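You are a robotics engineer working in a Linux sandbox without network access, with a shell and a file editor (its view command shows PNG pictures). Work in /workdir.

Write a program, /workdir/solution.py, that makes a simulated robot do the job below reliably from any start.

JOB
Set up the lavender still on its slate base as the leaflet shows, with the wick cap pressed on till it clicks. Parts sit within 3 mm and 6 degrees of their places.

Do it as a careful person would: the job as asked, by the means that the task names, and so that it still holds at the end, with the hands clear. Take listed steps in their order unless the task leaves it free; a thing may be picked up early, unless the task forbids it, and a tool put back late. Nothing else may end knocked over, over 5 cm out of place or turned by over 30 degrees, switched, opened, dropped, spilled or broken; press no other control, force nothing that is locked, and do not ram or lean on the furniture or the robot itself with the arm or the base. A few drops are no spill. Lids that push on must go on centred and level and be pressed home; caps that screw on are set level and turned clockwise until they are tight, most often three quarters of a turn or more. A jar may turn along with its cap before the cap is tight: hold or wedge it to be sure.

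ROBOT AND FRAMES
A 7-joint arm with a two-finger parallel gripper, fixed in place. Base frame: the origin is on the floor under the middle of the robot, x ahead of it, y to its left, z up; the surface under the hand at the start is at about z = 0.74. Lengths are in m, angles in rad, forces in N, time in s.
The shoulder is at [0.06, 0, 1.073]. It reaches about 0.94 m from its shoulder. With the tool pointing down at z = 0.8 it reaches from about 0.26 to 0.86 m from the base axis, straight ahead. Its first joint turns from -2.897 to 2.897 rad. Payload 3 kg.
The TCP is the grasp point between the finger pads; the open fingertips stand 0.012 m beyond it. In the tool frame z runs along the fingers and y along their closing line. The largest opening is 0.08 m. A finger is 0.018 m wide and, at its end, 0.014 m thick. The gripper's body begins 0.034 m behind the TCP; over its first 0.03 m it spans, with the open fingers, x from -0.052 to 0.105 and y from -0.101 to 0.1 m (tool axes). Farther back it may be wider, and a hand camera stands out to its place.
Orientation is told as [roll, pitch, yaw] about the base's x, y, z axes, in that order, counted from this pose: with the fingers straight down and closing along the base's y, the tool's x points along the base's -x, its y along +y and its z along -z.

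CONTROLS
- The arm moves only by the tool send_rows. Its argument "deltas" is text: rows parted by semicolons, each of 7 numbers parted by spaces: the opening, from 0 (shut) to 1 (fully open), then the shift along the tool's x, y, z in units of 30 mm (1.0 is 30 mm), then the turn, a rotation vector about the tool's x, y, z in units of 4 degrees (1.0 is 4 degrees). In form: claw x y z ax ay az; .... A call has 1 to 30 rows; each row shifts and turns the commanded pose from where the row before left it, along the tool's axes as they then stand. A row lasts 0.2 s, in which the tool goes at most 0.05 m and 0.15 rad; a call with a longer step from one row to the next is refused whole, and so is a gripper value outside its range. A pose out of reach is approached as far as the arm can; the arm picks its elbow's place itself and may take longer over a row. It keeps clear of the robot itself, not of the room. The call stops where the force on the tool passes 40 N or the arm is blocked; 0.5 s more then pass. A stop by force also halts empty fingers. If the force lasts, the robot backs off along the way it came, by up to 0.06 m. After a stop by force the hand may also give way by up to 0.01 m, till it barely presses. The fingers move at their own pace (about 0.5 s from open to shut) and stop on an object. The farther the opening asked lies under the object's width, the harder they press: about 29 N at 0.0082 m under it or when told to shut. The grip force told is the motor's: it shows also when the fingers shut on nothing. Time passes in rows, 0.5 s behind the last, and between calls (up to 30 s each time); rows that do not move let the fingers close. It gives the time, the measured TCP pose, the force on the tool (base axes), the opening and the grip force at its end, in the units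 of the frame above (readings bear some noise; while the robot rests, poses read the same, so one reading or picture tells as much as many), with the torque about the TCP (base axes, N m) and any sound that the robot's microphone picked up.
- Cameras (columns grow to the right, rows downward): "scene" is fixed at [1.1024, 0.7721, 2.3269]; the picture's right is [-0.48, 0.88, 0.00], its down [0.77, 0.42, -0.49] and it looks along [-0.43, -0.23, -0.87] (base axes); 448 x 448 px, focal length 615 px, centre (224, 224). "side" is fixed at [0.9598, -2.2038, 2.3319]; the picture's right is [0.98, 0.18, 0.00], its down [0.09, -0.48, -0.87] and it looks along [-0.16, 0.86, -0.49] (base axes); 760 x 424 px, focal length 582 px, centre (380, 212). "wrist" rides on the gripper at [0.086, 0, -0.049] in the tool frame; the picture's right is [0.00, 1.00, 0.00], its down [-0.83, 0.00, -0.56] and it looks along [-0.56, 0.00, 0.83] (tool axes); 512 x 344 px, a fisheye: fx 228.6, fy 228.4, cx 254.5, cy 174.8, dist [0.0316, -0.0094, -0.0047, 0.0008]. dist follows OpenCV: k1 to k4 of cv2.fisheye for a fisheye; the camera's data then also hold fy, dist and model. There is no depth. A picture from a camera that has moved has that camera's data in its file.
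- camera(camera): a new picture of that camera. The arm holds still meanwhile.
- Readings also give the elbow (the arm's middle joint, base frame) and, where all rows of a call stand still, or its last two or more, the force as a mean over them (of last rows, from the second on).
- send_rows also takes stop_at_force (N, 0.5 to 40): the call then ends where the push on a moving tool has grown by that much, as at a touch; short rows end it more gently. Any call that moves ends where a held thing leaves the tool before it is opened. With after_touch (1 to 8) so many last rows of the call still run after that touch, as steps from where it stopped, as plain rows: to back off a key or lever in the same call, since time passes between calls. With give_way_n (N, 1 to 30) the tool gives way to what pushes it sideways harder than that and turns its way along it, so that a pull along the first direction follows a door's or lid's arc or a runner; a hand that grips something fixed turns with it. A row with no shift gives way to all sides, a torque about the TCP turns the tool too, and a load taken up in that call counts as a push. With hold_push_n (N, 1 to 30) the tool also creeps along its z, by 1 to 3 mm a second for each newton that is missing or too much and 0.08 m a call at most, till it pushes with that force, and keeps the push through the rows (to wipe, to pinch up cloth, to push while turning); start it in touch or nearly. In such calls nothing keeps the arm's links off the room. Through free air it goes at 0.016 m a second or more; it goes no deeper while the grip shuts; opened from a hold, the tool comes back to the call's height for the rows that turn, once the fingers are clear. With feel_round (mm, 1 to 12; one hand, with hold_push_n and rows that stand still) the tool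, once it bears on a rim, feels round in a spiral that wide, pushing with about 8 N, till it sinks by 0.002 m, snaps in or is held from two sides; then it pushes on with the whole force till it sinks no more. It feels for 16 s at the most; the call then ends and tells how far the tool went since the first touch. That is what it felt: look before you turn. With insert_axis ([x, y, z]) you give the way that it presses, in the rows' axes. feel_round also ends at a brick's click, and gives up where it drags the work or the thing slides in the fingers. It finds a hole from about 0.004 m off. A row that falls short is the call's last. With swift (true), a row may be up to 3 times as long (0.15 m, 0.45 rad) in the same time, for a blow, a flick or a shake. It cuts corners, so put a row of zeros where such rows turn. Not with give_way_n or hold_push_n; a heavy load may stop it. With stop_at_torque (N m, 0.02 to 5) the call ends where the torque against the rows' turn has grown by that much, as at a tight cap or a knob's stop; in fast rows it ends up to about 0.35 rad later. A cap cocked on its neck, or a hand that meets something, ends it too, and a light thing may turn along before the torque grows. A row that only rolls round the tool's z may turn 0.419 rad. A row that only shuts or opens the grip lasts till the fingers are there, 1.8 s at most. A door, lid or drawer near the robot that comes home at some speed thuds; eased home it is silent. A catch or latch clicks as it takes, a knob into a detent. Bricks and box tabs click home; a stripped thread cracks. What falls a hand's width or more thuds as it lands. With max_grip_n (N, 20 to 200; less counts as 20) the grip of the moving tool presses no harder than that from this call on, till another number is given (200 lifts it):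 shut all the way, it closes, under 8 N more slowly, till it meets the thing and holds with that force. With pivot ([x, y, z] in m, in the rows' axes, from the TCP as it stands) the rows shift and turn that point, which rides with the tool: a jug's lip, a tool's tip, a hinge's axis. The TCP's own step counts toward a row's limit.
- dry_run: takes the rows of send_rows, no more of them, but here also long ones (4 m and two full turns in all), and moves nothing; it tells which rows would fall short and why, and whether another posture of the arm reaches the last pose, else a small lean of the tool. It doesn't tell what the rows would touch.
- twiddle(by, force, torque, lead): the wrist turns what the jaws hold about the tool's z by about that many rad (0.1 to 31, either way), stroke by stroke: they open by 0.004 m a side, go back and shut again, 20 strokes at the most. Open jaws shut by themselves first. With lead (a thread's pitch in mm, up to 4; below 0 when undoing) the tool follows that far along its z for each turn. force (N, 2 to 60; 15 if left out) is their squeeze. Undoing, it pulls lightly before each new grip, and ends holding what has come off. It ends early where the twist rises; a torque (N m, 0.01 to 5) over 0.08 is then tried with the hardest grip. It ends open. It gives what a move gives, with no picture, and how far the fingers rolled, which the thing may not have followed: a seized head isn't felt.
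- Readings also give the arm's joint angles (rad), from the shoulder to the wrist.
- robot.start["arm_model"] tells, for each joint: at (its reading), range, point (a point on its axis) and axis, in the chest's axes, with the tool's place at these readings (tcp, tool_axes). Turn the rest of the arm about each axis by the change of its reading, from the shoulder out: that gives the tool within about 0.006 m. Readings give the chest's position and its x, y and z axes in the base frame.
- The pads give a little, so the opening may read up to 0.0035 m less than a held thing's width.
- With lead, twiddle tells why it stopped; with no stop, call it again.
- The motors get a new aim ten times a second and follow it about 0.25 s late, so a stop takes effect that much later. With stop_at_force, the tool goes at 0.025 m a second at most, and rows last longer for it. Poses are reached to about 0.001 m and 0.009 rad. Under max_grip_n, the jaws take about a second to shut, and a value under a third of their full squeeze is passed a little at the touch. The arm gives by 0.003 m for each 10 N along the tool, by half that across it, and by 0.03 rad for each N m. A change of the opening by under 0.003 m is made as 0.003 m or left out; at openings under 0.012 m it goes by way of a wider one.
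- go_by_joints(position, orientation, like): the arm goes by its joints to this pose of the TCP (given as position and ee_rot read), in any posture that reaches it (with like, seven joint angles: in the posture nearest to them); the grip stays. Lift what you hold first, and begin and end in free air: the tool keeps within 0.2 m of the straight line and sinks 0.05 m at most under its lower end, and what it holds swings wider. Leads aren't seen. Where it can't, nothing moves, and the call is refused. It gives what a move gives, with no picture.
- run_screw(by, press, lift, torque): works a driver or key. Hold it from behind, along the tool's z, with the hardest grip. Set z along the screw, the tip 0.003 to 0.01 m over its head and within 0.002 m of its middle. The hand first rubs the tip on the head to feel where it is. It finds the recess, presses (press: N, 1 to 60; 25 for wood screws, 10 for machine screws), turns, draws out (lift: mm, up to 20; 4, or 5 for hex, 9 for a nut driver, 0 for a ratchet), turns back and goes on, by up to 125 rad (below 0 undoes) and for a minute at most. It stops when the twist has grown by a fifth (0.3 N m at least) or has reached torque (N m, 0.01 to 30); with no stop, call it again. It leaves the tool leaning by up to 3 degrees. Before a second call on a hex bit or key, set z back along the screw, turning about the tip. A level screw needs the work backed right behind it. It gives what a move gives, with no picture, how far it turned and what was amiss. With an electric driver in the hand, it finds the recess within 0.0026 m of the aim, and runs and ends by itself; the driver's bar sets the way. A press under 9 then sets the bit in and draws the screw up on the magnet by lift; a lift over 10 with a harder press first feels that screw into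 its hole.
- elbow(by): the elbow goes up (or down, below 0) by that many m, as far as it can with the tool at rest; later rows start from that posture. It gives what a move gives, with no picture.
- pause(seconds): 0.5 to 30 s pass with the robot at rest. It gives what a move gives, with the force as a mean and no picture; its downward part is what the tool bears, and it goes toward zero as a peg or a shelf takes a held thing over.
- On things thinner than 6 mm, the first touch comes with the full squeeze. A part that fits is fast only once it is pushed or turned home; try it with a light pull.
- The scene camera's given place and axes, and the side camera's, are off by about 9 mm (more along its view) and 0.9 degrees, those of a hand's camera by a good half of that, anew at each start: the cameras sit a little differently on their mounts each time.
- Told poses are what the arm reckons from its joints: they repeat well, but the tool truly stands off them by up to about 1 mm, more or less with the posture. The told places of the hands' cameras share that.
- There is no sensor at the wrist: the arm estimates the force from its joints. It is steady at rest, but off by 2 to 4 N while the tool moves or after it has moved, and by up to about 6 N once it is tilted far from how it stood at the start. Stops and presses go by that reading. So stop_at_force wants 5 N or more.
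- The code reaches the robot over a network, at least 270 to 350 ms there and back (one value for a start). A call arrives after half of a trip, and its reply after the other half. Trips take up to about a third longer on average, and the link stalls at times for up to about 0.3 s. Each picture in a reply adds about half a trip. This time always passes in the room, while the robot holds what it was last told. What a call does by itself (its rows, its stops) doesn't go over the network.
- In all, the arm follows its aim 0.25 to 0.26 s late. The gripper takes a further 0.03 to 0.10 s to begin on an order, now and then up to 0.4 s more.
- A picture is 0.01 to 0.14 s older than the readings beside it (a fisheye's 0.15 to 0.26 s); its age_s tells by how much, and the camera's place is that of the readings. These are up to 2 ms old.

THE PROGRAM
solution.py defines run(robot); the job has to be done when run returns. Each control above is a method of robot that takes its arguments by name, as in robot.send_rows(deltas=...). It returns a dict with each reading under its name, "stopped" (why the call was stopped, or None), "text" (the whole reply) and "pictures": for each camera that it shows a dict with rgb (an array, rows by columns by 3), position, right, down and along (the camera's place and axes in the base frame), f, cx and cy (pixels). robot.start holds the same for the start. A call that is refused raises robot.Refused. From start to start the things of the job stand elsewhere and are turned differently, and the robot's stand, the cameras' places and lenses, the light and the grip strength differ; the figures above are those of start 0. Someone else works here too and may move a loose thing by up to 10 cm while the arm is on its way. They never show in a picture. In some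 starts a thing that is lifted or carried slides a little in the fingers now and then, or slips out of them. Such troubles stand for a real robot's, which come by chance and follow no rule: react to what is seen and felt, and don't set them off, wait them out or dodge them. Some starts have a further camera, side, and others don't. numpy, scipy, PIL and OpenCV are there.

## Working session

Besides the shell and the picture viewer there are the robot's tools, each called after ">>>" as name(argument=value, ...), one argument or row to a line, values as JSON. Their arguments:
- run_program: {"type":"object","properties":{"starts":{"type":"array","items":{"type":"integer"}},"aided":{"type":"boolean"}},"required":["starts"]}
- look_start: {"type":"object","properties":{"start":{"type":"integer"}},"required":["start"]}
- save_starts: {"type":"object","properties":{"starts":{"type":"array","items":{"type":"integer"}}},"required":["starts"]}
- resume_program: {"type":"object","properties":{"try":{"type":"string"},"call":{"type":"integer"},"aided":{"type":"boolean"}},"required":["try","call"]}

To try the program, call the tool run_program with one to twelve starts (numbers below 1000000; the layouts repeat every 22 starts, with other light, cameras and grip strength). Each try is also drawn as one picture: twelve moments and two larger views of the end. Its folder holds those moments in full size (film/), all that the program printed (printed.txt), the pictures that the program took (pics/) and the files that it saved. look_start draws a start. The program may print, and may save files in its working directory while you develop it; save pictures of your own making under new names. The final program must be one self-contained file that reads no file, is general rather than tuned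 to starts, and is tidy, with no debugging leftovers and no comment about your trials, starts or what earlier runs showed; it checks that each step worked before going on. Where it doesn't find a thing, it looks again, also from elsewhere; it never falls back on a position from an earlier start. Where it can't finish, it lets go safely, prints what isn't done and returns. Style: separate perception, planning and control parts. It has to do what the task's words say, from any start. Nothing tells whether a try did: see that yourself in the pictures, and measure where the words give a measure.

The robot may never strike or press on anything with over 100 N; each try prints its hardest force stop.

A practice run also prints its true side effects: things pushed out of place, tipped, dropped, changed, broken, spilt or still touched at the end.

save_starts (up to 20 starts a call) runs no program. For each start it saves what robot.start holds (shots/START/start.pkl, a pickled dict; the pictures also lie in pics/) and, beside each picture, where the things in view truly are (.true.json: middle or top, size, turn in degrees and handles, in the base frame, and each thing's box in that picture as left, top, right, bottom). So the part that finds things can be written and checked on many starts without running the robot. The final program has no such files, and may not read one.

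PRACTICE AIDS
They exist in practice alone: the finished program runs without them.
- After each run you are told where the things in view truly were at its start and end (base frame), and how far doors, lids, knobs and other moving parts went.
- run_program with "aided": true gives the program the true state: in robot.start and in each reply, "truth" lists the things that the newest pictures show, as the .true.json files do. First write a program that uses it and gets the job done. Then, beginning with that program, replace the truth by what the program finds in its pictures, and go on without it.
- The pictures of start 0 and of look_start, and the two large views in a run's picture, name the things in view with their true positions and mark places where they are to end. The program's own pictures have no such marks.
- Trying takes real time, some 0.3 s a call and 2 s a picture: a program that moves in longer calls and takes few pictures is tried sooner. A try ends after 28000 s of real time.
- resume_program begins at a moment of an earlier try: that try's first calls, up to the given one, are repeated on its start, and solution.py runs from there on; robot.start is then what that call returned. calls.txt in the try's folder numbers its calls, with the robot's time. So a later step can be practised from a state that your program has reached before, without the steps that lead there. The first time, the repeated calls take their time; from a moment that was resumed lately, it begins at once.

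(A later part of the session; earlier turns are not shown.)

```bash
cd /workdir/dev; cat src/a_base.py src/d1_plan.py src/d2_parts.py
```

```text
"""Sets up the lavender still on its slate base, step by step as the leaflet shows.

The parts of this file: geometry, models of the things, perception (hand camera only),
planning, control, and the job itself. Poses are 4 x 4 matrices; lengths are in m
unless a table says mm.
"""
import contextlib
import copy
import functools
import itertools
from collections import Counter, defaultdict
from dataclasses import dataclass, replace

import cv2
import numpy as np
from scipy import ndimage
from scipy.optimize import least_squares
from scipy.spatial import ConvexHull, Delaunay, cKDTree
from scipy.spatial.transform import Rotation

MM = 0.001
UP = np.array([0.0, 0.0, 1.0])
TABLE_LEVEL = 0.74


class Trouble(Exception):
    """Something didn't go as planned. `spot` is where to look, if not under the hand."""

    def __init__(self, what, spot=None):
        super().__init__(what)
        self.spot = spot


class Blocked(Trouble):
    """The hand or the arm met something on its way."""


# ======================================================================================
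# Geometry
# ======================================================================================

def pose(position=(0, 0, 0), rotvec=(0, 0, 0)):
    result = np.eye(4)
    result[:3, :3] = Rotation.from_rotvec(rotvec).as_matrix()
    result[:3, 3] = position
    return result


def upright(position, yaw=0.0):
    return pose(position, (0, 0, yaw))


def spin(angle):
    return pose(rotvec=(0, 0, angle))


def tip(angle):
    return pose(rotvec=(0, angle, 0))


def inverse(frame):
    result = np.eye(4)
    result[:3, :3] = frame[:3, :3].T
    result[:3, 3] = -frame[:3, 3] @ frame[:3, :3]
    return result


def apply(frame, points):
    return np.asarray(points) @ frame[:3, :3].T + frame[:3, 3]


def shifted(frame, shift):
    result = frame.copy()
    result[:3, 3] += shift
    return result


def raised(frame, height):
    return shifted(frame, height * UP)


def turned(frame, rotvec, centre):
    """The frame after a turn (base axes) about this point."""
    return pose(centre, rotvec) @ shifted(frame, -np.asarray(centre))


def rotvec_of(frame):
    return Rotation.from_matrix(frame[:3, :3]).as_rotvec()


def yaw_of(frame):
    return np.arctan2(frame[1, 0] - frame[0, 1], frame[0, 0] + frame[1, 1])


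def tilt_of(frame):
    return np.arccos(np.clip(frame[2, 2], -1, 1))


def gap(first, second):
    return np.linalg.norm(first[:3, 3] - second[:3, 3])


def level_gap(first, second):
    return np.linalg.norm(first[:2, 3] - second[:2, 3])


def angle_between(first, second):
    return np.linalg.norm(rotvec_of(inverse(first) @ second))


def wrapped(angle, period=2 * np.pi):
    return (angle + period / 2) % period - period / 2


def unit(vectors):
    return vectors / np.maximum(np.linalg.norm(vectors, axis=-1, keepdims=True), 1e-12)


def heading(angle):
    return np.stack([np.cos(angle), np.sin(angle), np.zeros_like(angle)], -1)


def grid(*axes):
    return np.stack(np.meshgrid(*axes, indexing="ij"), -1)


# ======================================================================================
# Planning
# ======================================================================================

DOWN = np.diag([-1.0, 1.0, -1.0, 1.0])
LOOK_HEIGHT = 60 * MM
# How deep a holder may be, and how far over the mouth of its seat a load is brought.
SETTING_DEPTH, HEADROOM = 14 * MM, 30 * MM


class Arm:
    """The arm's kinematics, with the elbow kept up. Where the wrist has to be straighter
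    than STRAIGHT_WRIST, the arm swings its elbow aside: such poses are a last resort."""

    STRAIGHT_WRIST, LAST_RESORT = 0.22, 10.0

    def __init__(self, start):
        model = start["arm_model"]
        chest = np.array(start["chest position"])
        self.rest, self.limits = np.array(model["at"]), np.array(model["range"])
        self.points, self.axes = np.array(model["point"]) + chest, unit(np.array(model["axis"]))
        self.tool = pose(np.array(model["tcp"]) + chest,
                         Rotation.from_matrix(np.array(model["tool_axes"]).T).as_rotvec())
        self.shoulder = self.points[0] * [1, 1, 0]

    def forward(self, angles):
        """For rows of joint angles: the tool's pose, and each joint's point and axis."""
        frames = np.tile(np.eye(4), (len(angles), 1, 1))
        points, axes = [], []
        for point, axis, change in zip(self.points, self.axes, (angles - self.rest).T):
            points.append(frames[:, :3, :3] @ point + frames[:, :3, 3])
            axes.append(frames[:, :3, :3] @ axis)
            turn = np.tile(np.eye(4), (len(angles), 1, 1))
            turn[:, :3, :3] = Rotation.from_rotvec(change[:, None] * axis).as_matrix()
            turn[:, :3, 3] = point - turn[:, :3, :3] @ point
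            frames = frames @ turn
        return frames @ self.tool, np.stack(points, 1), np.stack(axes, 1)

    def solve(self, tools):
        """For each pose of the tool: how awkward it is (infinite: out of reach), and the
        joint angles."""
        tools = np.array(tools)
        polar = np.array([self.polar(tool) for tool in tools])
        angles = np.tile([0, 0.4, 0, 1.9, 0, 0.9, 0.0], (len(tools), 1))
        angles[:, 0], angles[:, 6] = polar[:, 0], -polar[:, 3]
        for _ in range(20):
            reached, points, axes = self.forward(angles)
            turns = Rotation.from_matrix(tools[:, :3, :3] @ reached[:, :3, :3].swapaxes(1, 2))
            errors = np.c_[tools[:, :3, 3] - reached[:, :3, 3], 0.3 * turns.as_rotvec()]
            levers = reached[:, None, :3, 3] - points
            rates = np.concatenate([np.cross(axes, levers), 0.3 * axes], 2)
            rates[:, 2] = 0
            steps = np.linalg.solve(rates @ rates.swapaxes(1, 2) + 2e-4 * np.eye(7),
                                    rates @ errors[..., None])[..., 0]
            angles += steps / np.maximum(np.abs(steps).max(1, keepdims=True) / 0.3, 1)
        low, high = self.limits.T + [[0.3], [-0.3]]
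        low[3] = 0.62
        feasible = np.all((angles > low) & (angles < high), 1)
        feasible &= np.linalg.norm(errors, axis=1) < MM
        low[5] = self.STRAIGHT_WRIST
        slack = np.minimum(angles - low, high - angles) * [1, 1, 1, 0.8, 1, 1.5, 1]
        awkward = (np.maximum(1 - slack / 0.4, 0) ** 2).sum(1)
        return np.where(feasible, awkward + self.LAST_RESORT * (slack[:, 5] < 0), np.inf), angles

    def polar(self, tool):
        """A pose as azimuth and distance from the shoulder, height, twist of the wrist and
        two angles of lean. Between two poses the wrist can follow these straight."""
        x, y, height = tool[:3, 3] - self.shoulder
        azimuth, yaw = np.arctan2(y, x), yaw_of(tool @ DOWN)
        middle = -self.limits[6].mean()
        lean = rotvec_of(spin(-yaw) @ tool @ DOWN)
        twist = middle + wrapped(yaw - azimuth - middle)
        return np.array([azimuth, np.hypot(x, y), height, twist, *lean[:2]])

    def tool_at(self, azimuth, distance, height, twist=0.0, roll=0.0, pitch=0.0):
        position = self.shoulder + distance * heading(azimuth) + height * UP
        return upright(position, azimuth + twist) @ pose(rotvec=(roll, pitch, 0)) @ DOWN


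@dataclass
class Grip:
    """The tool's pose in a part's frame, the part's width there, and the way (tool axes)
    by which the open hand leaves it."""

    tool: np.ndarray
    width: float
    way: np.ndarray
    cost: float = 0.0

    @property
    def opening(self):
        return self.width + 14 * MM

    def backed_off(self, tool, distance=LOOK_HEIGHT):
        return tool @ pose(distance * self.way)


@dataclass
class Transfer:
    """A body, a grip on it and the frame to bring it to. `turn` is the one of the body's
    symmetries that suits the grip; `step` is None if the body is only set aside."""

    body: Body
    turn: np.ndarray
    grip: Grip
    target: np.ndarray
    cost: float
    step: "Step" = None

    def tool(self, body):
        return body.frame @ self.turn @ self.grip.tool


class Planner:
    """Finds grips and routes that keep the hand, the arm and the load off the bodies."""

    FAR = 30 * MM

    def __init__(self, arm, level, bodies):
        self.arm, self.level = arm, level
        clouds = [body.cloud() for body in bodies] + [np.zeros((1, 3))]
        self.obstacles = cKDTree(np.concatenate(clouds))
        self.heights = np.zeros((400, 400))
        np.maximum.at(self.heights, self.cells(self.obstacles.data), self.obstacles.data[:, 2])

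    @staticmethod
    def cells(points):
        """Where these points lie in the map of heights."""
        cells = (points[..., :2] / (4 * MM) + 100).clip(0, 399).astype(int)
        return cells[..., 0], cells[..., 1]

    def clearance(self, points, within=FAR):
        """The table's top is known more exactly than the bodies, so it may be closer."""
        nearest = self.obstacles.query(points, distance_upper_bound=within)[0].min()
        return min(nearest, points[:, 2].min() - self.level + 1.5 * MM, within)

    def cylinder_clearance(self, first, second, radius):
        middle, axis = (first + second) / 2, unit(second - first)
        half = np.linalg.norm(second - first) / 2
        near = self.obstacles.query_ball_point(middle, np.hypot(half, radius) + self.FAR)
        points = self.obstacles.data[near] - middle
        beyond = [np.abs(points @ axis) - half,
                  np.linalg.norm(np.cross(points, axis), axis=1) - radius]
        lowest = min(first[2], second[2]) - radius * np.linalg.norm(axis[:2])
        return np.hypot(*np.maximum(beyond, 0)).min(initial=min(self.FAR, lowest - self.level))

    def arm_clearance(self, angles):
        """The forearm and the wrist count as cylinders. They bulge to the left, or to any
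        side if the wrist is straight."""
        tool, points, axes = (array[0] for array in self.arm.forward(angles[None]))
        wrist, left = points[5], axes[5]
        waist = wrist - 0.2 * axes[4]
        top, crossing, flange = apply(tool, np.outer((-0.29, -0.21, -0.10), UP))
        cylinders = [(points[3], waist, 62 * MM),
                     (waist + 0.03 * left, wrist + 0.08 * left, 48 * MM),
                     (wrist - 0.046 * left, wrist + 0.125 * left, 54 * MM),
                     (wrist, crossing, 50 * MM), (top, flange, 47 * MM)]
        if angles[5] < Arm.STRAIGHT_WRIST:
            cylinders.append((waist, wrist + 0.054 * axes[4], 135 * MM))
        return min(self.cylinder_clearance(*cylinder) for cylinder in cylinders)

    def lean_costs(self, frames, grip):
        """A quick first judgement of a grip on a part in these frames, by how the hand leans."""
        up = frames[:, 2] @ grip.tool
        lean, height = np.arccos(np.clip(-up[:, 2], -1, 1)), up[:, 3] - self.level
        palm = height + (up[:, :3] @ PALM.hull.T).min(1)
        tips = height + up[:, :3] @ (12 * MM * UP) - np.abs(up[:, :2]) @ [10 * MM, grip.opening / 2]
        return np.where((lean < 1.4) & (palm > 3.5 * MM) & (tips > 0.9 * MM),
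                        3.5 * lean + 2 * np.abs(up[:, 1]), np.inf)

    def tightness(self, tool, angles, tips):
        """What it costs that the fingers, the palm and the arm come near things."""
        cost = 0.0
        for least, ample, weight, clearance in (
                (2.4, 8, 0.7, lambda: self.clearance(apply(tool, tips), 8 * MM)),
                (5, 20, 1.5, lambda: self.clearance(apply(tool, PALM.cloud), 20 * MM)),
                (5, 30, 1.0, lambda: self.arm_clearance(angles))):
            tight = max(ample - clearance() / MM, 0) / (ample - least)
            if tight > 1:
                return np.inf
            cost += weight * tight ** 2
        return cost

    def stances(self, tools, grip, costs, limit):
        """Adds to these costs what it takes to reach each pose and to stand there. Gives the
        indices and the costs of the best poses under the limit."""
        hopeful = np.flatnonzero(costs < limit)
        palms = PALM.cloud[::12] @ tools[hopeful, :3, :3].swapaxes(1, 2)
        palms += tools[hopeful, None, :3, 3]
        hopeful = hopeful[(palms[..., 2] > self.heights[self.cells(palms)] + 3 * MM).all(1)]
        if not len(hopeful):
            return {}
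        awkward, postures = self.arm.solve(tools[hopeful])
        awkward = np.maximum(awkward, self.arm.solve(grip.backed_off(tools[hopeful]))[0])
        costs, found = costs[hopeful] + awkward, {}
        sweep = np.array([0, 20 * MM, 40 * MM])[:, None, None] * grip.way
        tips = (finger_cloud(grip.opening) + sweep).reshape(-1, 3)
        for index in np.argsort(costs):
            if costs[index] >= limit:
                break
            cost = costs[index] + self.tightness(tools[hopeful[index]], postures[index], tips)
            if cost < limit:
                found[hopeful[index]], limit = cost, min(limit, cost + 0.2)
        return found

    def transfer(self, bodies, grips, targets, target_costs=0.0):
        """The best way to bring one of these bodies to one of these frames, if there is any."""
        turns, targets = bodies[0].shape.symmetries(), np.array(targets)
        sources = np.concatenate([body.frame @ turns for body in bodies])
        rough = [(self.lean_costs(sources, grip) + grip.cost,
                  self.lean_costs(targets, grip) + target_costs, grip) for grip in grips]
        best, least = None, np.inf
        for take_costs, set_costs, grip in sorted(rough, key=lambda at: at[0].min() + at[1].min()):
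            if take_costs.min() + set_costs.min() >= least:
                break
            takes, sets = sources @ grip.tool, targets @ grip.tool
            setting = self.stances(sets, grip, set_costs, least - take_costs.min())
            if not setting:
                continue
            taking = self.stances(takes, grip, take_costs, least - min(setting.values()))
            for source, target in itertools.product(taking, setting):
                first, last = self.arm.polar(takes[source])[3], self.arm.polar(sets[target])[3]
                cost = (taking[source] + setting[target]
                        + 0.05 * abs(first - last) + 0.02 * abs(last))
                if cost < least:
                    body, turn = divmod(source, len(turns))
                    best = Transfer(bodies[body], turns[turn], grip, targets[target], cost)
                    least = cost
        return best

    def free_spots(self, ground, count=8):
        """The roomiest spots within these corners of the table."""
        spots = grid(*[np.arange(-0.2, 1, 0.02)] * 2).reshape(-1, 2)
        spots = spots[Delaunay(0.95 * ground + 0.05 * ground.mean(0)).find_simplex(spots) >= 0]
        rooms = cKDTree(self.obstacles.data[:, :2]).query(spots)[0]
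        distances = np.linalg.norm(spots - self.arm.shoulder[:2], axis=1)
        merits = np.minimum(rooms, 0.12) - 2 * (distances - 0.57) ** 2
        chosen = []
        for index in np.argsort(-merits):
            if (rooms[index] > 35 * MM and distances[index] < 0.8
                    and all(np.linalg.norm(spots[index] - at) > 0.08 for at in chosen)):
                chosen.append(spots[index])
        return [np.array([*spot, self.level]) for spot in chosen[:count]]

    def has_space(self, body, margin=12 * MM):
        points = apply(body.frame, body.shape.points[body.shape.sparse])
        return keeps_off(self.obstacles, points, margin)

    def route(self, start, goal, opening, load=None):
        """Poses from start to goal: up, across and down, as low as is safe, with less lean
        up there if need be. `load` is a body in the tool's frame. None if there is no route."""
        points = [PALM.cloud, finger_cloud(opening)] + ([load.cloud()] if load else [])
        points = np.concatenate(points)
        points = points[thinned(points, 7 * MM)]
        first, last = self.arm.polar(start), self.arm.polar(goal)
        heights = max(first[2], last[2]) + np.arange(0, 0.33, 0.03)
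        options = sorted(itertools.product(heights, (0, 0.04, 0.08, 0.14, 0.22)), key=sum)
        for lean_kept, (height, drawn_in) in itertools.product((1, 0.5, 0), [(0, 0), *options]):
            corners = np.array([first, first, last, last])
            corners[1:3, 4:] *= lean_kept
            corners[1:3, 2] = np.maximum(corners[1:3, 2], height)
            corners[1:3, 1] = np.minimum(corners[1:3, 1], corners[:, 1].max() - drawn_in)
            path = self.paced(corners)
            if self.is_clear(path, points):
                return path
        return None

    def paced(self, corners):
        """The poses along these polar corners, a row's step apart, slow at the ends."""
        scales = np.array([corners[:, 1].max(), 1, 1, 0.36, 0.36, 0.36])
        lengths = np.linalg.norm(np.diff(corners, axis=0) * scales, axis=1) + 1e-9
        reach, marks = np.r_[0, np.cumsum(lengths)], [0.0]
        while marks[-1] < reach[-1]:
            marks.append(marks[-1] + min(36 * MM, 10 * MM + 0.6 * marks[-1],
                                         5 * MM + 0.4 * (reach[-1] - marks[-1])))
        marks = np.array(marks[1:]) * reach[-1] / marks[-1]
        return [self.arm.tool_at(*place) for place in
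                np.stack([np.interp(marks, reach, column) for column in corners.T], 1)]

    def is_clear(self, path, points):
        """More room is needed far from the path's ends than at them."""
        needs = [min(25 * MM, 4 * MM + 0.3 * min(gap(tool, path[0]), gap(tool, path[-1])))
                 for tool in path]
        if any(self.clearance(apply(tool, points), need) < need for tool, need in zip(path, needs)):
            return False
        awkward, postures = self.arm.solve(path)
        reachable = awkward < (Arm.LAST_RESORT if awkward[-1] < Arm.LAST_RESORT else np.inf)
        if not (reachable[reachable.argmax() + 2:-2].all() and reachable[-3:].any()):
            return False
        return all(self.arm_clearance(angles) >= need for angles, need in zip(postures, needs))

    def is_tight(self, tool):
        """Whether the arm comes near anything when the hand goes down from this pose."""
        return self.arm_clearance(self.arm.solve([raised(tool, -LOOK_HEIGHT)])[1][0]) < self.FAR


def keeps_off(tree, points, margin):
    return tree.query(points, distance_upper_bound=margin)[0].min() > margin


def finger_cloud(opening):
    return np.concatenate([finger.cloud() for finger in fingers(np.eye(4), opening)])


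def upward(tool):
    """The direction between the open fingers that is nearest to the part's axis."""
    return unit(tool[2, :3] * [1, 0, 1])


def top_grips(at, width, yaws=(0,), cost=0.0):
    """Grips at a point (mm), from above or leaning about the closing line. A leaning hand
    takes hold higher, so that the fingertips reach no lower."""
    grips = []
    for yaw, pitch in itertools.product(np.radians(yaws), np.radians(range(-40, 41, 8))):
        dip = 12 * (np.cos(pitch) - 1) + 10 * abs(np.sin(pitch))
        tool = upright((np.array(at) + dip * UP) * MM, yaw) @ tip(pitch) @ DOWN
        grips.append(Grip(tool, width * MM, upward(tool), cost))
    return grips


def wall_grips(radius, height, width, angles):
    return [grip for angle in angles
            for grip in top_grips(radius * heading(np.radians(angle)) + height * UP, width,
                                  (angle + 90, angle - 90), abs(angle - angles[0]) / 60)]


SLEEVE, SLANT = np.array([-5, 0, 84.4]), unit(np.array([145, 0, -55.0]))


def pipe_grips():
    """Grips on the slanting stretch of the pipe, rolled round it and leaning along it."""
    leans, grips = np.radians(range(-56, 57, 8)), []
    for offset, width in ((0, 18), (-10, 18), (10, 18), (-36, 10), (-46, 10), (38, 10), (56, 10)):
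        for roll, pitch, yaw in itertools.product(leans, leans, (0, np.pi)):
            rolled = pose((SLEEVE + offset * SLANT) * MM, roll * SLANT)
            tool = rolled @ tip(pitch) @ spin(yaw) @ DOWN
            grips.append(Grip(tool, width * MM, upward(tool), abs(offset) / 35))
    return grips


def holds(at, width, yaws=(0,), slant=0.0):
    """Frames at a point (mm) with y across the part and z along the line that the pads touch."""
    return [(pose(np.array(at) * MM, (0, slant, 0)) @ spin(yaw), width * MM)
            for yaw in np.radians(yaws)]


# Where a part that has fallen over can be held.
SIDE_HOLDS = {
    BURNER: holds((0, 0, 12), 40),
    BEAKER: holds((0, 0, 32), 40) + holds((0, 0, 12), 40),
    CAP: holds((0, 0, 10), 26),
    LEG: holds((0, 0, 55), 14) + holds((0, 0, 44), 14),
    BOILER: holds((0, 0, 68), 56),
    BUCKET: holds((0, 48.9, 63), 4, (0, 180)),
    COLUMN: holds((0, 0, 42), 56) + holds((0, 0, 20), 56),
    CARTRIDGE: holds((0, 0, 10), 44),
    HEAD: holds((0, 0, 54), 19) + holds((0, 0, 23), 60),
    COIL: (holds((0, 0, 77), 19, range(0, 360, 30))
           + holds((0, 41.5, 8), 7, (0, 180)) + holds((0, -41.5, 8), 7, (0, 180))),
    PIPE: holds((72.5, 0, 34), 10, (90, 270)) + holds(SLEEVE, 18, (90, 270), np.arccos(SLANT[2])),
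}


@functools.cache
def side_grips(shape):
    """Grips from all round the closing line at which the hand itself clears the part. The
    pads have to reach well past the line that they touch."""
    grips, shortfalls = [], (0, 4, 6, 8, 10, 12.5)
    for hold, width in SIDE_HOLDS.get(shape, []):
        margins = (finger_cloud(width + 14 * MM), 2.5 * MM), (PALM.cloud, 6 * MM)
        for pitch, short in itertools.product(np.radians(range(-180, 180, 5)), shortfalls):
            tool = hold @ tip(pitch) @ pose(short * MM * UP) @ DOWN
            reach = (12 - short) * abs(np.sin(pitch)) + 9 * abs(np.cos(pitch))
            if reach > 3.9 and all(keeps_off(shape.tree, apply(tool, cloud), margin)
                                   for cloud, margin in margins):
                grips.append(Grip(tool, width, -UP, short / 12))
    return grips


@dataclass
class Parking:
    """A frame to let a part go in, the body that it then settles to, and what that costs."""

    frame: np.ndarray
    rest: Body
    cost: float = 0.0


def release_attitudes(body):
    """For each way that the body can rest: the turns in which it can be let go to end so,
    the rest itself first, with their leans. A fallen part may lean short of where it would
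    tip the other way; one that stands stays upright."""
    shape, roll = body.shape, 0.0
    if shape.period and not body.stands:
        roll = np.arctan2(body.frame[2, 1], -body.frame[2, 0])
    for side in (roll, roll + np.pi):
        for tilt, margin in shape.stable_tilts(side):
            if margin >= 0.15 and tilt <= (0 if body.stands else 2):
                leans = [0.0] if body.stands else np.arange(0, 0.8 * margin, max(0.14, margin / 8))
                leans = [*leans, *(-lean for lean in leans[1:] if tilt)]
                yield [(tip(tilt + lean) @ spin(side), abs(lean)) for lean in leans]


def parkings(body, spots, planner):
    """The ways to leave the body on these spots, of which the first are the roomiest."""
    shape, options = body.shape, []
    for attitudes in release_attitudes(body):
        frames = [(shape.resting(attitude), lean) for attitude, lean in attitudes]
        for (rank, spot), yaw in itertools.product(enumerate(spots), np.radians(range(0, 360, 30))):
            rest = Body(shape, upright(spot, yaw) @ frames[0][0])
            if planner.has_space(rest):
                options += [Parking(upright(spot, yaw) @ frame, rest, 9 * lean + 0.1 * rank)
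                            for frame, lean in frames]
    return options


@dataclass
class Step:
    """One part of the still: its place in the slate's frame, how deep it sinks in there,
    how it is held, the parts that it rests on, and how far it has to be let fall."""

    name: str
    shape: Shape
    place: np.ndarray
    depth: float
    grips: list
    supports: tuple
    drop: float = 0.0


def leaflet_steps():
    def step(name, shape, spot, height, depth, grips, *supports, drop=0):
        place = pose((spot + height * UP) * MM)
        return Step(name, shape, place, depth * MM, grips, supports, drop * MM)

    legs = [f"leg {number}" for number in range(1, 7)]
    ring_grips = wall_grips(47.2, 15.5, 7, (30, 10, 50))
    coil_grips = [grip for yaw in range(-165, 181, 15)
                  for grip in top_grips((0, 0, 77), 19, (yaw,), max(0, 1.2 - abs(yaw) / 75))]
    return [
        step("burner", BURNER, FLAME, 18, 4, top_grips((0, 0, 19.5), 40)),
        step("beaker", BEAKER, DROP, 18, 4, top_grips((0, 0, 28), 40)),
        step("wick cap", CAP, FLAME, 40, 7, top_grips((0, 0, 15.5), 26), "burner"),
        *(step(leg, LEG, hole, 7, 11, top_grips((0, 0, 55), 14)) for leg, hole in zip(legs, HOLES)),
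        step("flame ring", RING, FLAME, 68, 11, ring_grips, *legs[:3]),
        step("drop ring", RING, DROP, 68, 11, ring_grips, *legs[3:]),
        step("boiler", BOILER, FLAME, 74, 8, top_grips((0, 0, 73.5), 56), "flame ring"),
        step("bucket", BUCKET, DROP, 74, 8, wall_grips(48.9, 60, 4, (0,)), "drop ring"),
        step("column", COLUMN, FLAME, 139, 9, top_grips((0, 0, 40), 56), "boiler"),
        step("coil", COIL, DROP, 86, 58, coil_grips, "bucket"),
        step("cartridge", CARTRIDGE, FLAME, 153, 38, top_grips((0, 0, 24), 44), "column", drop=29),
        step("head", HEAD, FLAME, 182, 9, top_grips((0, 0, 60), 19), "column"),
        step("pipe", PIPE, 0 * UP, 158, 14, pipe_grips(), "head", "coil"),
    ]
```

```bash
cd /workdir/dev; cat src/e1_hand.py src/b2_parts.py; cat s32.py h6.py mkresume.py; cat src/g_dev.py
```

```text
# ======================================================================================
# Control
# ======================================================================================

def straight(start, goal, step, turn=0.1):
    """Poses on the straight way from start to goal, at most `step` and `turn` apart."""
    rotvec = rotvec_of(inverse(start) @ goal)
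    count = int(max(gap(start, goal) / step, np.linalg.norm(rotvec) / turn)) + 1
    return [shifted(start @ pose(rotvec=share * rotvec), share * (goal - start)[:3, 3])
            for share in np.arange(1, count + 1) / count]


class Hand:
    """Moves the tool and the fingers. Each move counts from the measured pose, so that a
    series of short moves works off what friction leaves over."""

    ROW_SHIFT, ROW_TURN, ROWS, SPAN = 30 * MM, np.radians(4), 30, 80 * MM

    def __init__(self, robot):
        self.robot, self.reading = robot, robot.start
        self.asked, self.held_width, self.heard_click = self.width, None, False

    @property
    def tool(self):
        turn = Rotation.from_euler("xyz", self.reading["ee_rot"]).as_rotvec()
        return pose(self.reading["position"], turn) @ DOWN

    @property
    def width(self):
        return self.reading["gripper_width"]

    def send(self, steps, openings=None, **options):
        """Sends steps in the tool's own axes. Tells whether they all ran."""
        rows = [[min(opening / self.SPAN, 1), *step[:3, 3] / self.ROW_SHIFT,
                 *rotvec_of(step) / self.ROW_TURN]
                for step, opening in zip(steps, openings or itertools.repeat(self.asked))]
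        for first in range(0, len(rows), self.ROWS):
            text = "; ".join(" ".join(f"{value:.5f}" for value in row)
                             for row in rows[first:first + self.ROWS])
            self.reading = self.robot.send_rows(deltas=text, **options)
            dev_call(self, rows, options)  # DEV
            heard = str(self.reading.get("heard"))
            self.heard_click |= "snap" in heard or "click" in heard
            if self.held_width and self.width < 0.5 * self.held_width:
                self.held_width = None
                raise Trouble("a part slipped out of the fingers")
            if self.reading["stopped"]:
                return False
        return True

    def follow(self, path, rests=0, **options):
        poses = [self.tool]
        for goal in path:
            poses += straight(poses[-1], goal, 45 * MM, 0.14)
        steps = [inverse(here) @ there for here, there in zip(poses, poses[1:])]
        return self.send(steps + rests * [np.eye(4)], **options)

    def travel(self, path):
        if not self.follow(path, rests=2) or gap(self.tool, path[-1]) > 8 * MM:
            raise Blocked("the arm didn't get to where it was sent")

    def take_posture(self, angles):
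        """Goes to these joint angles in small steps, while the tool stays where it is."""
        first, here = np.array(self.reading["joint angles"]), self.reading
        count = int(np.abs(angles - first).max() / 0.4) + 1
        with contextlib.suppress(self.robot.Refused):
            for like in np.linspace(first, angles, count + 1)[1:]:
                self.reading = self.robot.go_by_joints(
                    position=here["position"], orientation=here["ee_rot"], like=like.tolist())
                dev_call(self, [], dict(posture=self.reading["joint angles"]))  # DEV

    def withdraw(self, distance=LOOK_HEIGHT, way=UP):
        """Straight away along this direction, slowly at first."""
        start = self.tool
        clear = shifted(start, min(distance, 18 * MM) * way)
        self.follow(straight(start, clear, 5 * MM)
                    + straight(clear, shifted(start, distance * way), 15 * MM), rests=2)

    def approach(self, goal, distances, way=UP):
        """Nears the goal by way of these distances from it. Tells whether it touched nothing."""
        return all(self.follow([shifted(goal, distance * way)], stop_at_force=8)
                   for distance in distances)

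    def sink(self, depth):
        """Straight down by this depth at most. Tells whether it touched something."""
        path = straight(self.tool, raised(self.tool, -depth), 3 * MM)
        return not self.follow(path, stop_at_force=6)

    def press(self, force, shift=(0, 0, 0), rows=4, **options):
        """Pushes straight down with this force, while it moves sideways by `shift`."""
        axes = self.tool[:3, :3]
        self.send(rows * [pose(np.array(shift) @ axes / rows)], hold_push_n=force,
                  insert_axis=(-UP @ axes).tolist(), **options)

    def set_fingers(self, *openings):
        self.held_width = None
        self.send(len(openings) * [np.eye(4)], openings)
        self.asked = openings[-1]

    def grasp(self, width):
        """Shuts, gently at first. Tells whether a thing of this width is in the fingers."""
        self.set_fingers(width + 6 * MM, width + 2 * MM, 0, 0)
        if max(width - 6 * MM, 0.8 * MM) < self.width < width + 3 * MM:
            self.held_width = self.width
        return bool(self.held_width)

    def let_go(self, grip):
        """Opens, gently at first, and leaves the way that the grip allows."""
        self.set_fingers(*[self.width + 3.2 * MM] * 2, grip.opening)
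        self.withdraw(way=self.tool[:3, :3] @ grip.way)


class Camera:
    """Takes views with the hand camera."""

    def __init__(self, robot, hand):
        self.robot, self.hand = robot, hand
        self.mount, self.table, self.offsets = CAMERA_MOUNT, None, []

    def look(self):
        """The camera's told pose is finer than the tool's, but stands off it by a fixed shift."""
        reply = self.robot.camera(camera="wrist")
        picture = reply["pictures"]["wrist"]
        axes = np.array([picture[key] for key in ("right", "down", "along")]).T
        tool = pose(picture["position"], Rotation.from_matrix(axes).as_rotvec())
        tool = tool @ inverse(CAMERA_MOUNT)
        self.offsets.append((self.hand.tool - tool)[:3, 3])
        view = View(picture, shifted(tool, np.median(self.offsets, 0)), self.hand.width, self.mount)
        if self.table is not None:
            view.odds = colour_odds(view, self.table)
        dev_picture(self, view, reply)  # DEV
        return view

    def learn_colours(self, views):
        self.table = table_tint(views)
        for view in views:
            view.odds = colour_odds(view, self.table)

    def remount(self, mount, views):
        self.mount = mount
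        for view in views:
            view.camera = view.tool @ mount


class Station:
    """The hand, the camera and what is known of the table, for the parts of the job to share."""

    def __init__(self, robot):
        self.hand, self.arm, self.scene = Hand(robot), Arm(robot.start), Scene(leaflet_steps())
        self.camera = Camera(robot, self.hand)

    def planner(self, *without):
        return Planner(self.arm, self.scene.level, self.scene.bodies(*without))

    def raise_elbow(self):
        """Routes are planned for a raised elbow, but it drifts aside as the arm moves."""
        awkward, (planned,) = self.arm.solve([self.hand.tool])
        wrists = self.arm.forward(np.array([planned, self.hand.reading["joint angles"]]))[1][:, 5]
        if awkward[0] < Arm.LAST_RESORT and np.linalg.norm(wrists[0] - wrists[1]) > 8 * MM:
            self.hand.take_posture(planned)

    def route(self, goal, load=None):
        if load is None:
            self.raise_elbow()
        return self.planner().route(self.hand.tool, goal, self.hand.width, load)

    def go(self, goal, load=None):
        path = self.route(goal, load)
        if path is None:
            raise Blocked("there is no clear route")
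        dev_drop(self, path, load)  # DEV
        far = [index for index, tool in enumerate(path) if gap(tool, goal) > 60 * MM]
        if far and self.planner().is_tight(goal):
            self.hand.travel(path[:far[-1] + 1])
            self.raise_elbow()
            path = path[far[-1] + 1:]
        self.hand.travel(path)

def bends(corners, radius):
    """A path through these corners with each one rounded off to this radius."""
    corners = np.array(corners, float)
    path = [corners[0]]
    for before, corner, after in zip(corners, corners[1:], corners[2:]):
        back, onward = unit(before - corner), unit(after - corner)
        half = np.arccos(back @ onward) / 2
        centre = corner + unit(back + onward) * radius / np.sin(half)
        ends = [corner + side * radius / np.tan(half) - centre for side in (back, onward)]
        path += list(centre + radius * unit(np.linspace(*ends, 12)))
    return path + [corners[-1]]


def helix(radius, low, high, turns):
    angles = np.linspace(-2 * np.pi * turns, 0, 200)
    return radius * heading(angles) + np.linspace(low, high, 200)[:, None] * UP


LUGS = 48 * heading(np.radians([90, 210, 330]))
FLAME, DROP = np.array([[-72.5, 0, 0], [72.5, 0, 0]])
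HOLES = np.concatenate([FLAME + LUGS, DROP + LUGS])

SLATE = Shape(Block("grey", (-150, -70, 0), (150, 70, 18)),
              *(Lathe("grey", hoop(4.5, 7.7, 17, 18.3), at=hole[:2]) for hole in HOLES),
              Lathe("brass", hoop(21.5, 25.5, 17, 22), at=FLAME[:2]),
              Lathe("grey", hoop(21.5, 25.5, 17, 22), at=DROP[:2]), period=2 * np.pi)
BURNER = Shape(Lathe("brass", [(0, 0), (20, 0), (20, 19.5), (18, 22), (8.8, 22), (8, 29), (0, 29)]))
BEAKER = Shape(Lathe("grey", cup(17, 20, 0, 3, 42)))
CAP = Shape(Lathe("grey", [(0, 0), (13, 0), (13, 16.2), (3, 18), (3, 25.3), (0, 25.3)]))
LEG = Shape(Lathe("black", disc(7, 11, 61)),
            Lathe("grey", [(0, 0), (2.8, 0), (4, 2), (4, 70), (2.8, 72), (0, 72)]), reversible=True)
RING = Shape(Lathe("black", hoop(44.6, 50.5, 0, 14)),
             *(Lathe("black", disc(10, 0, 14), at=lug[:2]) for lug in LUGS),
             period=2 * np.pi / 3, reversible=True)
BOILER = Shape(Lathe("copper", [(0, 0), (43, 0), (43, 8), (51, 8), (53.5, 22), (54, 34),
                                (49.6, 44.7), (41.5, 54.5), (28, 59), (28, 74), (24.3, 74),
                                (24.3, 55), (0, 55)]))
BUCKET = Shape(Lathe("copper", [(0, 0), (43, 0), (43, 8), (51, 8), (51, 70), (47.7, 70),
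                                (47.7, 12), (0, 12)]))
COLUMN = Shape(Lathe("copper", [(0, 0), (22.7, 0), (22.7, 9.5), (28, 9.5), (28, 52), (24.3, 52),
                                (24.3, 14), (0, 14)]))
CARTRIDGE = Shape(Lathe("grey", disc(22, 0, 20.4)),
                  Lathe("purple", [(0, 20), (20.7, 20), (19, 24.4), (0, 24.4)]))
HEAD = Shape(Lathe("copper", [(0, 0), (22.7, 0), (22.7, 9.5), (28, 9.5), (30, 20), (29.3, 28.7),
                              (24, 37.3), (16, 43), (9.4, 46), (0, 46)]),
             Lathe("brass", cup(5.8, 9.4, 45, 46, 60)))
SPOKE = np.array([(41.5, 0, 49.6), (0, 0, 55.1)])
COIL = Shape(Tube("copper", helix(41.5, 3.4, 49.6, 4), 3.4),
             Tube("copper", helix(41.5, 3.4, 3.4, 1), 3.4), Tube("copper", SPOKE, 3.4),
             Lathe("brass", cup(5.8, 9.4, 54.6, 72, 86)), period=2 * np.pi)
PIPE_PATH = bends([(-72.5, 0, 70), (-72.5, 0, 110), (72.5, 0, 55), (72.5, 0, 0)], 14)
PIPE = Shape(Tube("copper", PIPE_PATH, 5), Tube("wood", [(-24.6, 0, 91.8), (14.5, 0, 77)], 9),
             period=2 * np.pi)
RACK = Shape(Block("wood", (-62, -42, 0), (62, 42, 20)), period=np.pi)
STAND = Shape(Block("wood", (-92, -25, -12), (92, 25, 0)),
              Block("wood", (-83, -10.5, -1), (-62, 10.5, 70)),
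              Lathe("wood", disc(11, 69, 84), at=FLAME[:2]),
              Lathe("wood", disc(11, -1, 14), at=DROP[:2]), period=2 * np.pi)
PIPE_IN_STAND = Shape(*PIPE.solids, *STAND.solids, period=2 * np.pi)
LEAFLET = Shape(Block("grey", (-210, 0, 6), (210, 4, 305), lean=0.5, spacing=10 * MM),
                period=2 * np.pi)
# How high over the table the things stand that are laid out in a holder.
FOOT_HEIGHTS = {LEG: 9 * MM, PIPE_IN_STAND: 12 * MM}

# The hand, in the tool's frame; a finger's y counts from its pad.
FINGER = Shape(Block("black", (-10, 0, -7), (10, 15, 12), spacing=SPACING),
               Block("grey", (-11, 9, -13), (11, 22, -6)),
               Block("grey", (-11, 14, -21), (11, 24, -12)),
               Block("grey", (-12, 17, -36), (12, 29, -19)))
PALM = Shape(Block("grey", (-32, -103, -105), (32, 103, -34), spacing=7 * MM),
             Block("grey", (-54, -18, -90), (-20, 18, -34), spacing=7 * MM),
             Block("grey", (70, -18, -75), (107, 18, -34), spacing=7 * MM),
             Block("grey", (20, -18, -120), (95, 18, -70), spacing=7 * MM))

CAMERA_MOUNT = pose((0.086, 0, -0.0494), Rotation.from_matrix(
    [[0, -0.8265, -0.563], [1, 0, 0], [0, -0.563, 0.8265]]).as_rotvec())
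FINGER_ROW = 240
LENS_CIRCLE = 255


def fingers(tool, opening):
    return [Body(FINGER, tool @ spin(turn) @ pose((0, opening / 2, 0))) for turn in (0, np.pi)]

from logs import *
ims=[]
for run,call in (('026_start49',421),('026_start54',505)):
    L,P=loadlog(run);n=0
    for i,e in enumerate(L):
        if e['kind']=='pic': n+=1
        if e['kind']=='more' and e['call']==call: break
    sc=mkscene(L[i-1]);b=[x for x in sc.loose if not x.stands][0]
    print(run,b.middle,b.frame[:3,2],[(sol._names()[x.shape],x.middle) for x in sc.fixtures+sc.loose])
    for p in P[n-4:n]:
        ims.append(np.asarray(p['picture']['rgb']))
mont(ims,4)
from logs import *
class R:
    def __init__(s,start): s.start=start
st=pickle.load(open('/workdir/shots/0/start.pkl','rb'))
lean=lambda t:np.degrees(np.arccos(min(-t[2,2],1)))
def mkjob(sc):
    job=Job(R(st));job.strategy.scene=job.station.scene=job.scene=job.fitter.scene=job.scout.scene=sc
    if not sc.rack_holes: sc.rack_holes=[b.frame for b in sc.loose if b.shape is LEG and b.stands]
    return job
if __name__=='__main__':
  for run in sys.argv[1:]:
    sc=mkscene(pickle.load(open(f'/tmp/sc_{run}.pkl','rb')));job=mkjob(sc);out=[]
    for step in sc.steps:
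        t0=time.time();tr=job.strategy.next_transfer(step);tool=tr.tool(tr.body);g=tr.grip
        if tr.step is None: out.append(f'{step.name} ASIDE');break
        pl=job.station.planner();ok=pl.route(job.hand.tool,g.backed_off(tool),g.opening) is not None
        sc.loose.remove(tr.body);pl=job.station.planner();load=Body(step.shape,inverse(g.tool))
        tgt=raised(tr.target,-step.drop)
        ok2=pl.route(raised(tool,0.06),raised(tgt@g.tool,step.depth+0.03),g.width,load) is not None
        if lean(tool)>1 or not(ok and ok2): out.append(f'{step.name} c{tr.cost:.1f} l{lean(tool):.0f} {"" if ok and ok2 else (ok,ok2)}')
        sc.placed[step.name]=Body(step.shape,inverse(sc.slate.frame)@tgt)
    print(run,out,flush=True)
# usage: mkresume.py RUN CALL [extra python]  -> writes solution.py that restores the state of that round
from logs import *
import base64,zlib
run,call=sys.argv[1],int(sys.argv[2]);L,P=loadlog(run)
i=max(i for i,e in enumerate(L) if e['kind']=='more' and e['call']<=call);more=L[i];state=L[i-1];print('round at',more['call'],more['step'])
blob=base64.b64encode(zlib.compress(pickle.dumps((state,more)))).decode()
extra=sys.argv[3] if len(sys.argv)>3 else 'pass'
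open('/workdir/solution.py','w').write(open('/workdir/dev/sol.py').read()+f'''

def run(robot):
    import base64, zlib
    e, more = _pickle.loads(zlib.decompress(base64.b64decode("{blob}")))
    robot.start.update(more["start"]); DEV["on"] = True; DEV["start"] = more["start"]; DEV["calls"] = {call}
    job = Job(robot); sc = job.scene; S = {{s.name: s for s in sc.steps}}; un = lambda l: [Body(globals()[n], f) for n, f in l]
    sc.slate = Body(SLATE, e["slate"]); sc.fixtures = un(e["fixtures"]); sc.loose = un(e["loose"]); sc.ground = e["ground"]
    sc.placed = {{k: Body(S[k].shape, f) for k, f in e["placed"].items()}}; sc.finished = more["finished"]; sc.rack_holes = more["rack_holes"]
    for k, v in more["last_rests"].items(): sc.last_rests[globals()[k]] = v
    c = job.station.camera; c.mount, c.table, c.offsets = more["mount"], more["table"], more["offsets"]
    job.hand.heard_click = more["click"]; job.looked_ahead = "leg 1" in sc.placed; job.scout.explore = lambda: None
    {extra}
    for part in (job.run, job.step_back):
        try: part()
        except (Trouble, robot.Refused) as trouble: print(f"Stopped: {{trouble}}.")
    print([step.name for step in job.undone()])
''')
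import pickle as _pickle, sys as _sys, time as _time, resource as _resource  # DEV
DEV = dict(calls=0, pics=0, on=False)  # DEV
def _fmt(v):  # DEV
    if isinstance(v, Body): v = v.frame  # DEV
    if isinstance(v, np.ndarray) and v.shape == (4, 4): return f"{np.round(v[:3, 3] * 1000, 1).tolist()}/{np.round(np.degrees(rotvec_of(v)), 1).tolist()}"  # DEV
    if isinstance(v, np.ndarray): return str(np.round(v * 1000, 1).tolist())  # DEV
    if isinstance(v, float): return f"{v:.3g}"  # DEV
    if isinstance(v, str) and "\n" in v: return " | ".join(l for l in v.split("\n") if not l.startswith(("clock", "position", "ee_rot", "wrist_t", "gripper_", "joint", "elbow", "chest", "contact_f")))  # DEV
    return str(v)  # DEV
def _names(): return {v: k for k, v in globals().items() if isinstance(v, Shape)}  # DEV
def _log(entry, line):  # DEV
    if not DEV["on"]:  # DEV
        if DEV.get("print"): print(line)  # DEV
        return  # DEV
    with open("log.pkl", "ab") as f: _pickle.dump(entry, f)  # DEV
    with open("log.txt", "a") as f: f.write(line + "\n")  # DEV
def dev_call(hand, rows, options):  # DEV
    r = hand.reading; DEV["calls"] += 1  # DEV
    _log(dict(kind="call", rows=np.array(rows), options=options, reading={k: v for k, v in r.items() if k != "pictures"}),  # DEV
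         f"   c{DEV['calls']} t{r['clock']} n{len(rows)} { {k: v for k, v in options.items() if k != 'insert_axis'} or ''} p{r['position']} F{r['contact_force']} w{r['gripper_width']} g{r['gripper_force']} {_fmt(r['text'])}")  # DEV
def dev_picture(camera, view, reply):  # DEV
    f = _sys._getframe(2); tag = f.f_code.co_name; DEV["calls"] += 1; DEV["pics"] += 1  # DEV
    _log(dict(kind="pic", tag=tag, step=DEV.get("step"), picture=reply["pictures"]["wrist"], tool=view.tool, opening=view.opening, truth=reply.get("truth"), mount=camera.mount, table=camera.table),  # DEV
         f"   pic {DEV['pics'] - 1} {tag} {_resource.getrusage(0).ru_maxrss // 1024}MB")  # DEV
def dev_note(kind, **what):  # DEV
    _log(dict(kind=kind, step=DEV.get("step"), **{k: v.frame if isinstance(v, Body) else v for k, v in what.items()}), f"{kind} [{DEV.get('step')}] " + " ".join(f"{k}={_fmt(v)}" for k, v in what.items()))  # DEV
def dev_scene(scene, kind="scene"):  # DEV
    n = _names(); pack = lambda bodies: [(n[b.shape], b.frame) for b in bodies]  # DEV
    _log(dict(kind=kind, step=DEV.get("step"), slate=scene.slate and scene.slate.frame, fixtures=pack(scene.fixtures), loose=pack(scene.loose), placed={k: b.frame for k, b in scene.placed.items()}, ground=scene.ground),  # DEV
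         kind + f" placed {len(scene.placed)} missing {[s.name for s in scene.missing()]} " + " ".join(f"{n[b.shape]}{np.round(b.middle, 3).tolist()}t{np.degrees(tilt_of(b.frame)):.0f}" for b in scene.loose if not b.stands))  # DEV
def dev_state(job):  # DEV
    dev_scene(job.scene, "state"); s = job.scene; c = job.station.camera; n = _names()  # DEV
    _log(dict(kind="more", call=DEV["calls"], step=DEV["step"], finished=set(s.finished), rack_holes=s.rack_holes, last_rests={n[k]: v for k, v in s.last_rests.items()}, mount=c.mount, table=c.table, offsets=c.offsets, click=job.hand.heard_click, start=DEV.get("start")), f"round at call {DEV['calls']}")  # DEV
def dev_drop(station, path, load):  # DEV
    if load is None or not DEV.get("drops"): return  # DEV
    name = _names()[load.shape]  # DEV
    if name not in DEV["drops"] or DEV["rng"].random() > (0.35 if name == "LEG" else 1): return  # DEV
    DEV["drops"].remove(name); hand = station.hand  # DEV
    k = int(DEV["rng"].uniform(0, 0.75) * len(path)); poses = [hand.tool, *path[:k + 2]]  # DEV
    steps = [inverse(a) @ b for a, b in zip(poses, poses[1:])]; w = hand.width + 10 * MM  # DEV
    dev_note("drop", name=name, at=poses[-1] @ load.frame, k=k, n=len(path))  # DEV
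    hand.held_width = None; hand.send(steps + [np.eye(4)], [0] * (len(steps) - 2) + [w] * 3); hand.asked = w  # DEV
    raise Trouble("a part slipped out of the fingers")  # DEV
```

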